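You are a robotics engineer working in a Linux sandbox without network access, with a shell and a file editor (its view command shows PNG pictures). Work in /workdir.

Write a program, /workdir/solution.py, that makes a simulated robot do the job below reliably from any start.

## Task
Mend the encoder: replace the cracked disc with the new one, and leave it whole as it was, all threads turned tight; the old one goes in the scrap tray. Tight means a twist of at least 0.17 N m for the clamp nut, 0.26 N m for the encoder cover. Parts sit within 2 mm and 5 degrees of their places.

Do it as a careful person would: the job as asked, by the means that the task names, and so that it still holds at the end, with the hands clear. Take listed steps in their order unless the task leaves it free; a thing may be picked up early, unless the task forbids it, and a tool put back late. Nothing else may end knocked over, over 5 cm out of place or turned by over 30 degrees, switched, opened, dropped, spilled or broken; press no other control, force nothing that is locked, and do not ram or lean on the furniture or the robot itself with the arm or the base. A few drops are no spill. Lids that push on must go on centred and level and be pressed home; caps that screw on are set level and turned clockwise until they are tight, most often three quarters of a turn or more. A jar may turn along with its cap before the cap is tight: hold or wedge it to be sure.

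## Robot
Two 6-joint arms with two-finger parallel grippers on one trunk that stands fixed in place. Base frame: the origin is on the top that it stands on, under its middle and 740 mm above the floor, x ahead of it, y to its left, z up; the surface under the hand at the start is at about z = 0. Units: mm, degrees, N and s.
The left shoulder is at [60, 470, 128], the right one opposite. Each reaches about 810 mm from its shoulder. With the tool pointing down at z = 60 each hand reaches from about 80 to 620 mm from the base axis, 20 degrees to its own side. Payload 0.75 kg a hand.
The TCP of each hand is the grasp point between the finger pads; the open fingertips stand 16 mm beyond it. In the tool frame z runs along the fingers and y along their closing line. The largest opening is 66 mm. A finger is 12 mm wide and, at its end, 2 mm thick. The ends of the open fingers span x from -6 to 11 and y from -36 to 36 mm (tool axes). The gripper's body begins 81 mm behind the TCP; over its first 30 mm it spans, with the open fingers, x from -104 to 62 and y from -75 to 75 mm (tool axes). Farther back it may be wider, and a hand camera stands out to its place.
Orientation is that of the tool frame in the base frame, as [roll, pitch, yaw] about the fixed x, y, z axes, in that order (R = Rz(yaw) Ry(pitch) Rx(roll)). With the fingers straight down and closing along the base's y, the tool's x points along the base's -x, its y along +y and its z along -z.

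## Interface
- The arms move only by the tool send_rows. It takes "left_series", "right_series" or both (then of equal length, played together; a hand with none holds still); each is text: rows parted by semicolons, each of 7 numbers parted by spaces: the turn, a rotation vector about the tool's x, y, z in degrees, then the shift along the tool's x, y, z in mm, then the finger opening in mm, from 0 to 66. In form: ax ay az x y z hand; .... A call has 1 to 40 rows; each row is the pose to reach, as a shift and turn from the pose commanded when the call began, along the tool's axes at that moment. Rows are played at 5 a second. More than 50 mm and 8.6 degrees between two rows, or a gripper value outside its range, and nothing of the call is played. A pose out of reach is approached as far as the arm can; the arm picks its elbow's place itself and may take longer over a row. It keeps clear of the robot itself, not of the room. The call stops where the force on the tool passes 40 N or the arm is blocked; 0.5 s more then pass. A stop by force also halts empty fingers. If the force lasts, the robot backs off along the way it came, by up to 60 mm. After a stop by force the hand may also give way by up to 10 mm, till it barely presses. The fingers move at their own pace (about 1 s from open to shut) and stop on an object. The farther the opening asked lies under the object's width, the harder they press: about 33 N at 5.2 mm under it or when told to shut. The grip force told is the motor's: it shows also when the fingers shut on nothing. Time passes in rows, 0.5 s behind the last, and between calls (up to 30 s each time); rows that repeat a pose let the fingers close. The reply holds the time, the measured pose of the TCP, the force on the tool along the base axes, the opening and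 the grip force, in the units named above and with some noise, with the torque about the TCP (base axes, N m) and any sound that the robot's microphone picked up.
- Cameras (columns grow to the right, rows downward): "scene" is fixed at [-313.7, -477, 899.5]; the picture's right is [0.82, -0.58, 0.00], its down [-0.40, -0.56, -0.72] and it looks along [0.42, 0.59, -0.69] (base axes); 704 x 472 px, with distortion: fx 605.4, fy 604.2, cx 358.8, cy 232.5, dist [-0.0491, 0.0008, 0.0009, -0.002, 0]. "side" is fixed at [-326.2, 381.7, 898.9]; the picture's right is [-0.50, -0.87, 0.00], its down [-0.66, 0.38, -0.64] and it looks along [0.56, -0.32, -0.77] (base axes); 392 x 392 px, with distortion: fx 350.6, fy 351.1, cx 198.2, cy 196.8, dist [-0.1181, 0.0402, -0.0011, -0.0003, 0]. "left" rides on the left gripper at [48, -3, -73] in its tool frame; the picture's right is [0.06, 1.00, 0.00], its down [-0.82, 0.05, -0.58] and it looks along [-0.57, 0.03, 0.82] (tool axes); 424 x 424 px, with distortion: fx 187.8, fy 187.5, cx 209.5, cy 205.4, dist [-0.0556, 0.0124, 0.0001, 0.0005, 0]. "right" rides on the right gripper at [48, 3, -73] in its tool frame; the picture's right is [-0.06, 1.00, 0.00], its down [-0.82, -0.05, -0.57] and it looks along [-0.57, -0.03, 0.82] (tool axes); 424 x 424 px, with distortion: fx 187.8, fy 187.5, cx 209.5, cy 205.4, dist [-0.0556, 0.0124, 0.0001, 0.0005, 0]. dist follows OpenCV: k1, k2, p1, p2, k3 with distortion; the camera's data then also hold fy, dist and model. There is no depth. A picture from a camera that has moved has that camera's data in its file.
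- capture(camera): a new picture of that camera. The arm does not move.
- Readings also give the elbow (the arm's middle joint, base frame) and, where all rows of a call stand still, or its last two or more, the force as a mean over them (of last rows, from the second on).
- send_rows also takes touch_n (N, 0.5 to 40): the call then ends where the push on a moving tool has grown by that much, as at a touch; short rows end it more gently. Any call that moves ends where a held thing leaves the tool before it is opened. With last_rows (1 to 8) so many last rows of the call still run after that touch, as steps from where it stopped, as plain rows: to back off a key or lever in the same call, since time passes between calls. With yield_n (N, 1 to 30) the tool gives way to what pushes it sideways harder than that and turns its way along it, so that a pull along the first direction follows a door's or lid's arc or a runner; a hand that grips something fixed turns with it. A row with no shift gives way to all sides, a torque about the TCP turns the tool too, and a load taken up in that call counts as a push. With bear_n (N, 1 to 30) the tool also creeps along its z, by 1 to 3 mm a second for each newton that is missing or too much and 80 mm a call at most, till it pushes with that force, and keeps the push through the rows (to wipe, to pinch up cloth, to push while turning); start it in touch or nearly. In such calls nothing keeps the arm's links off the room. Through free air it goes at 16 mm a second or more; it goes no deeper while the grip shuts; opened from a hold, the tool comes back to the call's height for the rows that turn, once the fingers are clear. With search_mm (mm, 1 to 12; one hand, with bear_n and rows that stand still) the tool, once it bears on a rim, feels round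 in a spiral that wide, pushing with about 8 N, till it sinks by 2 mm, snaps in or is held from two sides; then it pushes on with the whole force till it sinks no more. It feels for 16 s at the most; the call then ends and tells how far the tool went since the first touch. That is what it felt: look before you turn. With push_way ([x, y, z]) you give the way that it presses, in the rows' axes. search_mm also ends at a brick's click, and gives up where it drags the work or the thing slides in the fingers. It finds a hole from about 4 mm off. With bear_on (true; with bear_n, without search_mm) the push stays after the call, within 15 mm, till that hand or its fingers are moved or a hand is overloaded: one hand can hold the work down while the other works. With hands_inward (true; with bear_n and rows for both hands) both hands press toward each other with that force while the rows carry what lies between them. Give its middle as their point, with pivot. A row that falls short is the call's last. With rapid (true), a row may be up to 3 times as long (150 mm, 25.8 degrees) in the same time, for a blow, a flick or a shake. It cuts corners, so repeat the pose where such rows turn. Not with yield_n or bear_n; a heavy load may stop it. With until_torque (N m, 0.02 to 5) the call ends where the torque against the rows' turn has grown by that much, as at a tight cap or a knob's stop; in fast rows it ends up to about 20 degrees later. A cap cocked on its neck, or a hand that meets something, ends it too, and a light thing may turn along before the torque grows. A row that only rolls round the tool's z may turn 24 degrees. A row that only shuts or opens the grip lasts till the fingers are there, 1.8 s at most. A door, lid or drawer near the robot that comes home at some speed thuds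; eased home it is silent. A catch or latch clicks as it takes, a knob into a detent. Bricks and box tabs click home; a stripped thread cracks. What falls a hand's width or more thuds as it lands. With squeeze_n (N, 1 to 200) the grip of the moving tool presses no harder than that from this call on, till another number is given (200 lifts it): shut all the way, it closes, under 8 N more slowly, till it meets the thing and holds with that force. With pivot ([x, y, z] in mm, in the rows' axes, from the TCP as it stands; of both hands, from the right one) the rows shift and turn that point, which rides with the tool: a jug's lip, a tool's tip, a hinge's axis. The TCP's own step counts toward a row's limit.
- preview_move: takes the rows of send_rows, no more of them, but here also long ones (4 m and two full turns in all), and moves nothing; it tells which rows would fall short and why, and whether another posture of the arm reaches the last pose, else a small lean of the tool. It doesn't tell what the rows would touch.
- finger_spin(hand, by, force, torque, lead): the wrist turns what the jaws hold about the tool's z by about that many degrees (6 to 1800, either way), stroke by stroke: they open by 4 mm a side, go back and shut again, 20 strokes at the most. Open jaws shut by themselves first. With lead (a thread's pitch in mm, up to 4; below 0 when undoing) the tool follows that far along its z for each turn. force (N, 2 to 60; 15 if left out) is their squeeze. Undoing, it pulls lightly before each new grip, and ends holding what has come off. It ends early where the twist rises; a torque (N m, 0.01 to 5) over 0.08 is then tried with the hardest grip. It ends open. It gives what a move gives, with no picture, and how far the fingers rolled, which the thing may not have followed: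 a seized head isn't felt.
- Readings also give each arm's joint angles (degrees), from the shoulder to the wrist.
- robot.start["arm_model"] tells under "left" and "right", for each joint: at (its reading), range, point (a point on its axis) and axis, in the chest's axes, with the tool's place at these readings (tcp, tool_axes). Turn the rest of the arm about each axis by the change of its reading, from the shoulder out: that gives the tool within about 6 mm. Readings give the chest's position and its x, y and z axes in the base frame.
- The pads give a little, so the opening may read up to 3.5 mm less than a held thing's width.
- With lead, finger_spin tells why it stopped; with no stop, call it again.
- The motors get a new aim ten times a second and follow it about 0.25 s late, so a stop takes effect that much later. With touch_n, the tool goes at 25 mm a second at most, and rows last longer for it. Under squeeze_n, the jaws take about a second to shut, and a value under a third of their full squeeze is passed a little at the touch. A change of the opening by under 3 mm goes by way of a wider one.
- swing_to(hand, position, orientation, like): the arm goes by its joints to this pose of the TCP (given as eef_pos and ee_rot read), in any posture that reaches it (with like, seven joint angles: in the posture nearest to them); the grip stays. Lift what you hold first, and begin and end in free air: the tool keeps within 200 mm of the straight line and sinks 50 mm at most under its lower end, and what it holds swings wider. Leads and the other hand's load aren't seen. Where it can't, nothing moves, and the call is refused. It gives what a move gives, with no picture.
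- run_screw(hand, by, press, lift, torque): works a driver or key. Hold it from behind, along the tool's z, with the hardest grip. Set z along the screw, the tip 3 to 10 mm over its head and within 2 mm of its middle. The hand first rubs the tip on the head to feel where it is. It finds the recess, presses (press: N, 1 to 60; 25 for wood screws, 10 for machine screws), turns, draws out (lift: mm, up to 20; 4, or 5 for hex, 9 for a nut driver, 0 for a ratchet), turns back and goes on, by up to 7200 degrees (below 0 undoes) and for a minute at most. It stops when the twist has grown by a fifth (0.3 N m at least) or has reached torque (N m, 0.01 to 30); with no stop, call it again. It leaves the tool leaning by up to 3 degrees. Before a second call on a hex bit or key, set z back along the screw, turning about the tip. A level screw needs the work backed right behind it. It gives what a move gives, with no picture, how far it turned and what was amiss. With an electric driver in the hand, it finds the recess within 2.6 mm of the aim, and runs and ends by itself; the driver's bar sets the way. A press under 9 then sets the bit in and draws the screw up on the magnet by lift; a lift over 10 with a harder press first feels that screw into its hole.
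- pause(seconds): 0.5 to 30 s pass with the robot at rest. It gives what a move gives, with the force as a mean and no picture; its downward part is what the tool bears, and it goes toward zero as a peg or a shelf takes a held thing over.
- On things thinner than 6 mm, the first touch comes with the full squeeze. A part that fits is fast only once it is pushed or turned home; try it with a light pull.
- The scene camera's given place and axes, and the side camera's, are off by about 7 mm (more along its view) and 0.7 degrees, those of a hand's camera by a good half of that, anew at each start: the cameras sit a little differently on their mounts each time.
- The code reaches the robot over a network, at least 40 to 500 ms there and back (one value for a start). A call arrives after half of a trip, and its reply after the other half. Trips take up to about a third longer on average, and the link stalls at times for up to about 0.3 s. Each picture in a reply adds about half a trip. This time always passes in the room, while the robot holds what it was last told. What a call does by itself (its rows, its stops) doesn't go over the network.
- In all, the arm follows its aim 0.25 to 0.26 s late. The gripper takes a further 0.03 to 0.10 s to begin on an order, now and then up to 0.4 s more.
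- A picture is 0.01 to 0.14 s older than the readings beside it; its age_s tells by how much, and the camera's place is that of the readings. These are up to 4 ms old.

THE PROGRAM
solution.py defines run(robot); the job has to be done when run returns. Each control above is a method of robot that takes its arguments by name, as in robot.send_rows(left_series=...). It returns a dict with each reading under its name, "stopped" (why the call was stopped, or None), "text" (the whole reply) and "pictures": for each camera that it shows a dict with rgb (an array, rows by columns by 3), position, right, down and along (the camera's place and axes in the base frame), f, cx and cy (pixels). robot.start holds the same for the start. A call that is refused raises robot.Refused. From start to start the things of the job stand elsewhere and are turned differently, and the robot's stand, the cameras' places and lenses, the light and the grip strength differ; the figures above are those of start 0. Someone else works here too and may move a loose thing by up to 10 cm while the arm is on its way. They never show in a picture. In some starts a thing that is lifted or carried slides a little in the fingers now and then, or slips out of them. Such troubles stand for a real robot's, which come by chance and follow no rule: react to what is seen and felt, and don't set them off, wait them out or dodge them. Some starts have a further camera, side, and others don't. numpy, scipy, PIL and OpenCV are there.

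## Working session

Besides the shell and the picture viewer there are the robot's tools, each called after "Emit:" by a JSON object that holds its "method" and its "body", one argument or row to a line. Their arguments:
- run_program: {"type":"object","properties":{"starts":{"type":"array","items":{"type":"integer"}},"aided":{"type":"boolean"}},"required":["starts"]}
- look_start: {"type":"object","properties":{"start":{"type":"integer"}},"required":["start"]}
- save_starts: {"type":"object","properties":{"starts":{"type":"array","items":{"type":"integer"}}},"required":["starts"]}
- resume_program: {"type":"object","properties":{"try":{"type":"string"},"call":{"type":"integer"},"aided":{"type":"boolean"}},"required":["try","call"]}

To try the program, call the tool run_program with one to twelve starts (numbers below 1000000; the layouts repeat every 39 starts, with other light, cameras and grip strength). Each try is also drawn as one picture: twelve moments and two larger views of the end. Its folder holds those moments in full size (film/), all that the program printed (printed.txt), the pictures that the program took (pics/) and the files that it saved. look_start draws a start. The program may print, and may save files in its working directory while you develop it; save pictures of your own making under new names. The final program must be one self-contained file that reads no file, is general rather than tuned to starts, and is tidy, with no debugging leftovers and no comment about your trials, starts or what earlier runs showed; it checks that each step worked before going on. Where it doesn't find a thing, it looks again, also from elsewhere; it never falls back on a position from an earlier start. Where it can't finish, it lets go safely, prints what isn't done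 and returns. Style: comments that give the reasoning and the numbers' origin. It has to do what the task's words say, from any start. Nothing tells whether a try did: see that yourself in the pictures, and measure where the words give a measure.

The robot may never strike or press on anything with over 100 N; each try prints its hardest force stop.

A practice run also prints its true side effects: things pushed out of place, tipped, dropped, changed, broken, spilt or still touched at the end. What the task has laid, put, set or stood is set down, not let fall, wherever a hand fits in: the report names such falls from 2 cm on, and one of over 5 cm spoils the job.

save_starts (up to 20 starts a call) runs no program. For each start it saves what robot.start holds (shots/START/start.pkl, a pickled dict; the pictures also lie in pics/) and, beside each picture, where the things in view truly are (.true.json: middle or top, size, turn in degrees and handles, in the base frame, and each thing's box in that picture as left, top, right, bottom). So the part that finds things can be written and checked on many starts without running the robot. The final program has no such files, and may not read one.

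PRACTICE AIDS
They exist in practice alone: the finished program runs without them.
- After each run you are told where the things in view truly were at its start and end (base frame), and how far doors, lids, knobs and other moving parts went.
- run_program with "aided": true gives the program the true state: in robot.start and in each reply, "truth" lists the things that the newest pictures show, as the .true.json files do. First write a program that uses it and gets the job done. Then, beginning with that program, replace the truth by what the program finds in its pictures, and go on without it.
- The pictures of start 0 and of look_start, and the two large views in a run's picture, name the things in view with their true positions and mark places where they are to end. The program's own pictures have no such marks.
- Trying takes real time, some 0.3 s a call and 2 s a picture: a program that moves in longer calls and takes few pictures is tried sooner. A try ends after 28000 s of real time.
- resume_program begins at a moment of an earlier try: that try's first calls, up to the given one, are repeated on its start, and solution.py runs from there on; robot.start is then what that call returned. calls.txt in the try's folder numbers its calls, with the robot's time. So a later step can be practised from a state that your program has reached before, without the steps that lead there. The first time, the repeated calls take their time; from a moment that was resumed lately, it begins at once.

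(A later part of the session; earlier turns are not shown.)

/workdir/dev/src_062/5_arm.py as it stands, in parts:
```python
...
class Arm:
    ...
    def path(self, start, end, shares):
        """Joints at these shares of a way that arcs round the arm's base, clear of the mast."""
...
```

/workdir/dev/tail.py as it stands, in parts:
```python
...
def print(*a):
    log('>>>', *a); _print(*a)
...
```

```bash
cd /workdir; for r in 540 543; do echo $r; ls runs/066_start$r/pics | grep 'left.png' | sed 's/_left.png//' | tr '\n' ' '; echo; ls runs/066_start$r/film | tr '\n' ' '; echo; done
cat > /tmp/sheet.py <<'E'
import sys,glob,cv2,numpy as np,os
run,a,b,step=sys.argv[1],int(sys.argv[2]),int(sys.argv[3]),int(sys.argv[4])
fs=[f for f in sorted(glob.glob(f'/workdir/runs/{run}/pics/*_left.png')) if a<=int(os.path.basename(f)[:3])<=b][::step]
ims=[]
for f in fs:
    im=cv2.imread(f)[100:340,90:330].copy(); im=cv2.resize(im,(180,180),interpolation=cv2.INTER_AREA)
    cv2.putText(im,os.path.basename(f)[:3],(3,14),0,0.5,(0,255,255),1); ims.append(im)
c=8
while len(ims)%c: ims.append(np.zeros_like(ims[0]))
cv2.imwrite(sys.argv[5],np.vstack([np.hstack(ims[i:i+c]) for i in range(0,len(ims),c)]))
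print(len(fs))
E
python /tmp/sheet.py 066_start540 100 999 2 /tmp/s540.png; python /tmp/sheet.py 066_start543 100 999 2 /tmp/s543.png
```

```text
540
000 005 007 008 011 013 016 020 022 025 029 032 042 050 059 070 076 082 090 093 101 110 118 124 130 136 142 152 158 165 170 174 178 181 187 193 194 200 203 206 210 213 218 221 225 228 232 235 241 245 247 258 260 265 271 279 285 290 297 305 314 317 335 345 347 353 357 363 370 374 377 381 386 388 393 395 397 400 404 410 419 426 432 439 446 452 460 484 490 493 495 502 506 513 518 522 527 529 534 538 542 545 548 551 559 566 573 579 591 
00_0s.png 01_36s.png 02_78s.png 03_116s.png 04_164s.png 05_230s.png 06_326s.png 07_449s.png 08_624s.png 09_729s.png 10_854s.png 11_970s.png 
543
000 005 007 008 011 013 016 020 022 025 029 032 040 048 055 063 070 078 087 090 097 106 113 121 131 138 146 156 161 168 174 176 183 186 191 199 200 205 208 212 219 222 224 230 233 236 243 246 248 257 259 264 267 276 283 289 296 305 314 323 327 337 347 349 355 363 367 377 380 387 390 395 401 404 409 413 417 421 424 427 432 439 447 455 466 473 480 486 514 520 524 526 530 535 537 541 544 547 556 563 570 576 593 
00_0s.png 01_37s.png 02_74s.png 03_122s.png 04_176s.png 05_252s.png 06_352s.png 07_486s.png 08_634s.png 09_782s.png 10_914s.png 11_1040s.png 
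45
41
```

View /tmp/s540.png

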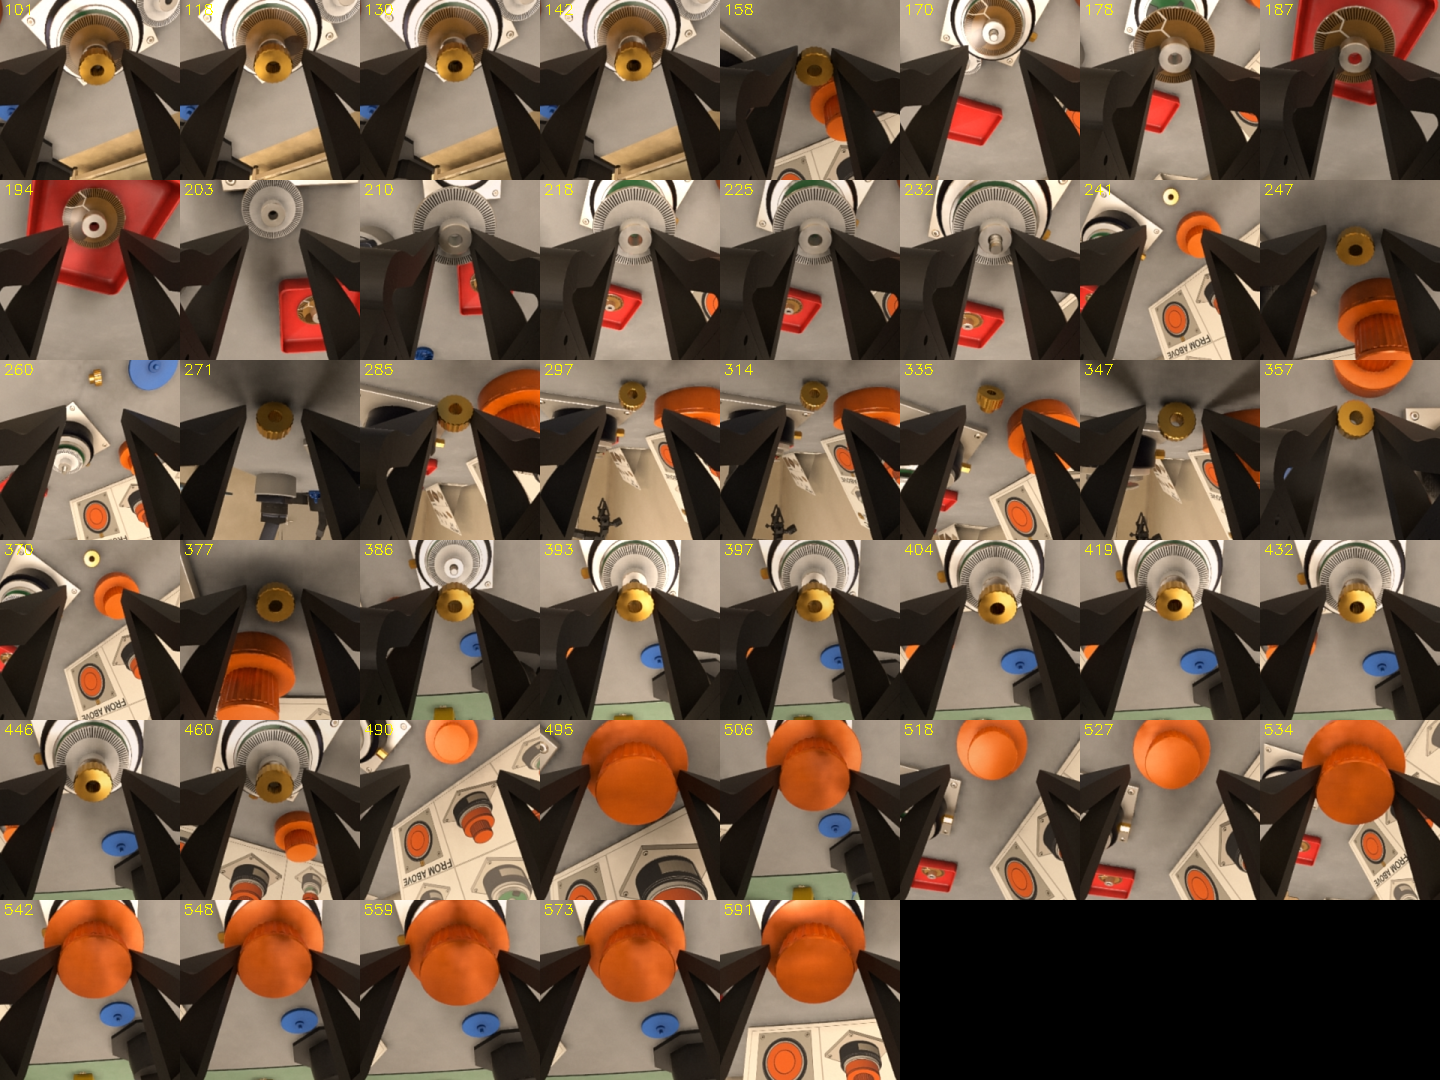

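View /tmp/s543.png

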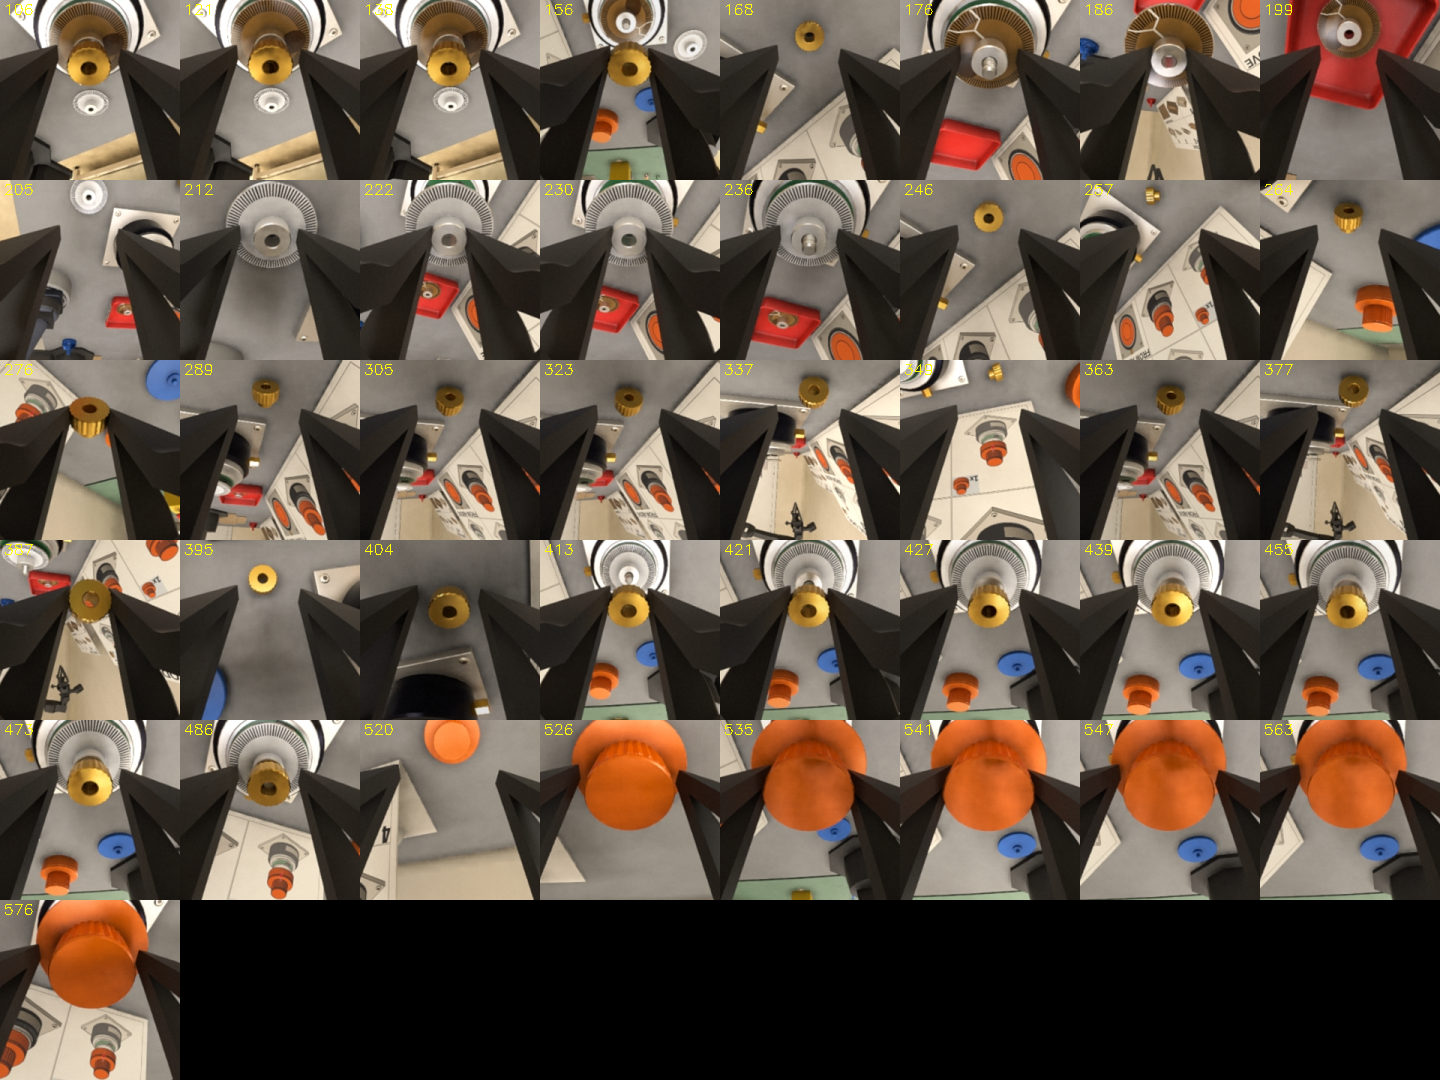

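```bash
cd /workdir; cmp solution.py runs/066_start547/solution.py && cmp solution.py runs/063_start524/solution.py && echo "same as tested"; grep -nE "truth|pickle|[^._a-z]open\(|imread|imwrite|TODO|debug" solution.py; grep -n "print(" solution.py; cat runs/063_start*/printed.txt runs/066_start*/printed.txt | sort | uniq -c | sort -k2
```

```text
same as tested
814:    def open(self, opening):
1650:            print(f"The {part.name} is turned to {twist:.2f} N m.")
1692:                print(f"Mishap: {trouble}.")
1717:    print(f"Not done: {', '.join(step[0] for step in steps)}." if steps else "Done.")
     24 Done.
      2 Mishap: the clamp nut doesn't come to stand upright.
      2 Mishap: the clamp nut slipped out of the fingers.
      1 Mishap: the cover has slid in the fingers.
      1 Mishap: the cover isn't tight.
      1 Mishap: the new disc is no longer where it was.
      1 The clamp nut is turned to 0.22 N m.
      1 The clamp nut is turned to 0.24 N m.
      2 The clamp nut is turned to 0.25 N m.
      8 The clamp nut is turned to 0.26 N m.
      7 The clamp nut is turned to 0.27 N m.
      3 The clamp nut is turned to 0.28 N m.
      1 The clamp nut is turned to 0.29 N m.
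      1 The clamp nut is turned to 0.30 N m.
      1 The cover is turned to 0.10 N m.
      2 The cover is turned to 0.39 N m.
      1 The cover is turned to 0.40 N m.
      3 The cover is turned to 0.41 N m.
      1 The cover is turned to 0.42 N m.
      4 The cover is turned to 0.43 N m.
      2 The cover is turned to 0.44 N m.
      2 The cover is turned to 0.45 N m.
      1 The cover is turned to 0.46 N m.
      3 The cover is turned to 0.47 N m.
      1 The cover is turned to 0.48 N m.
      1 The cover is turned to 0.49 N m.
      1 The cover is turned to 0.50 N m.
      1 The cover is turned to 0.52 N m.
      1 The cover is turned to 0.54 N m.
```

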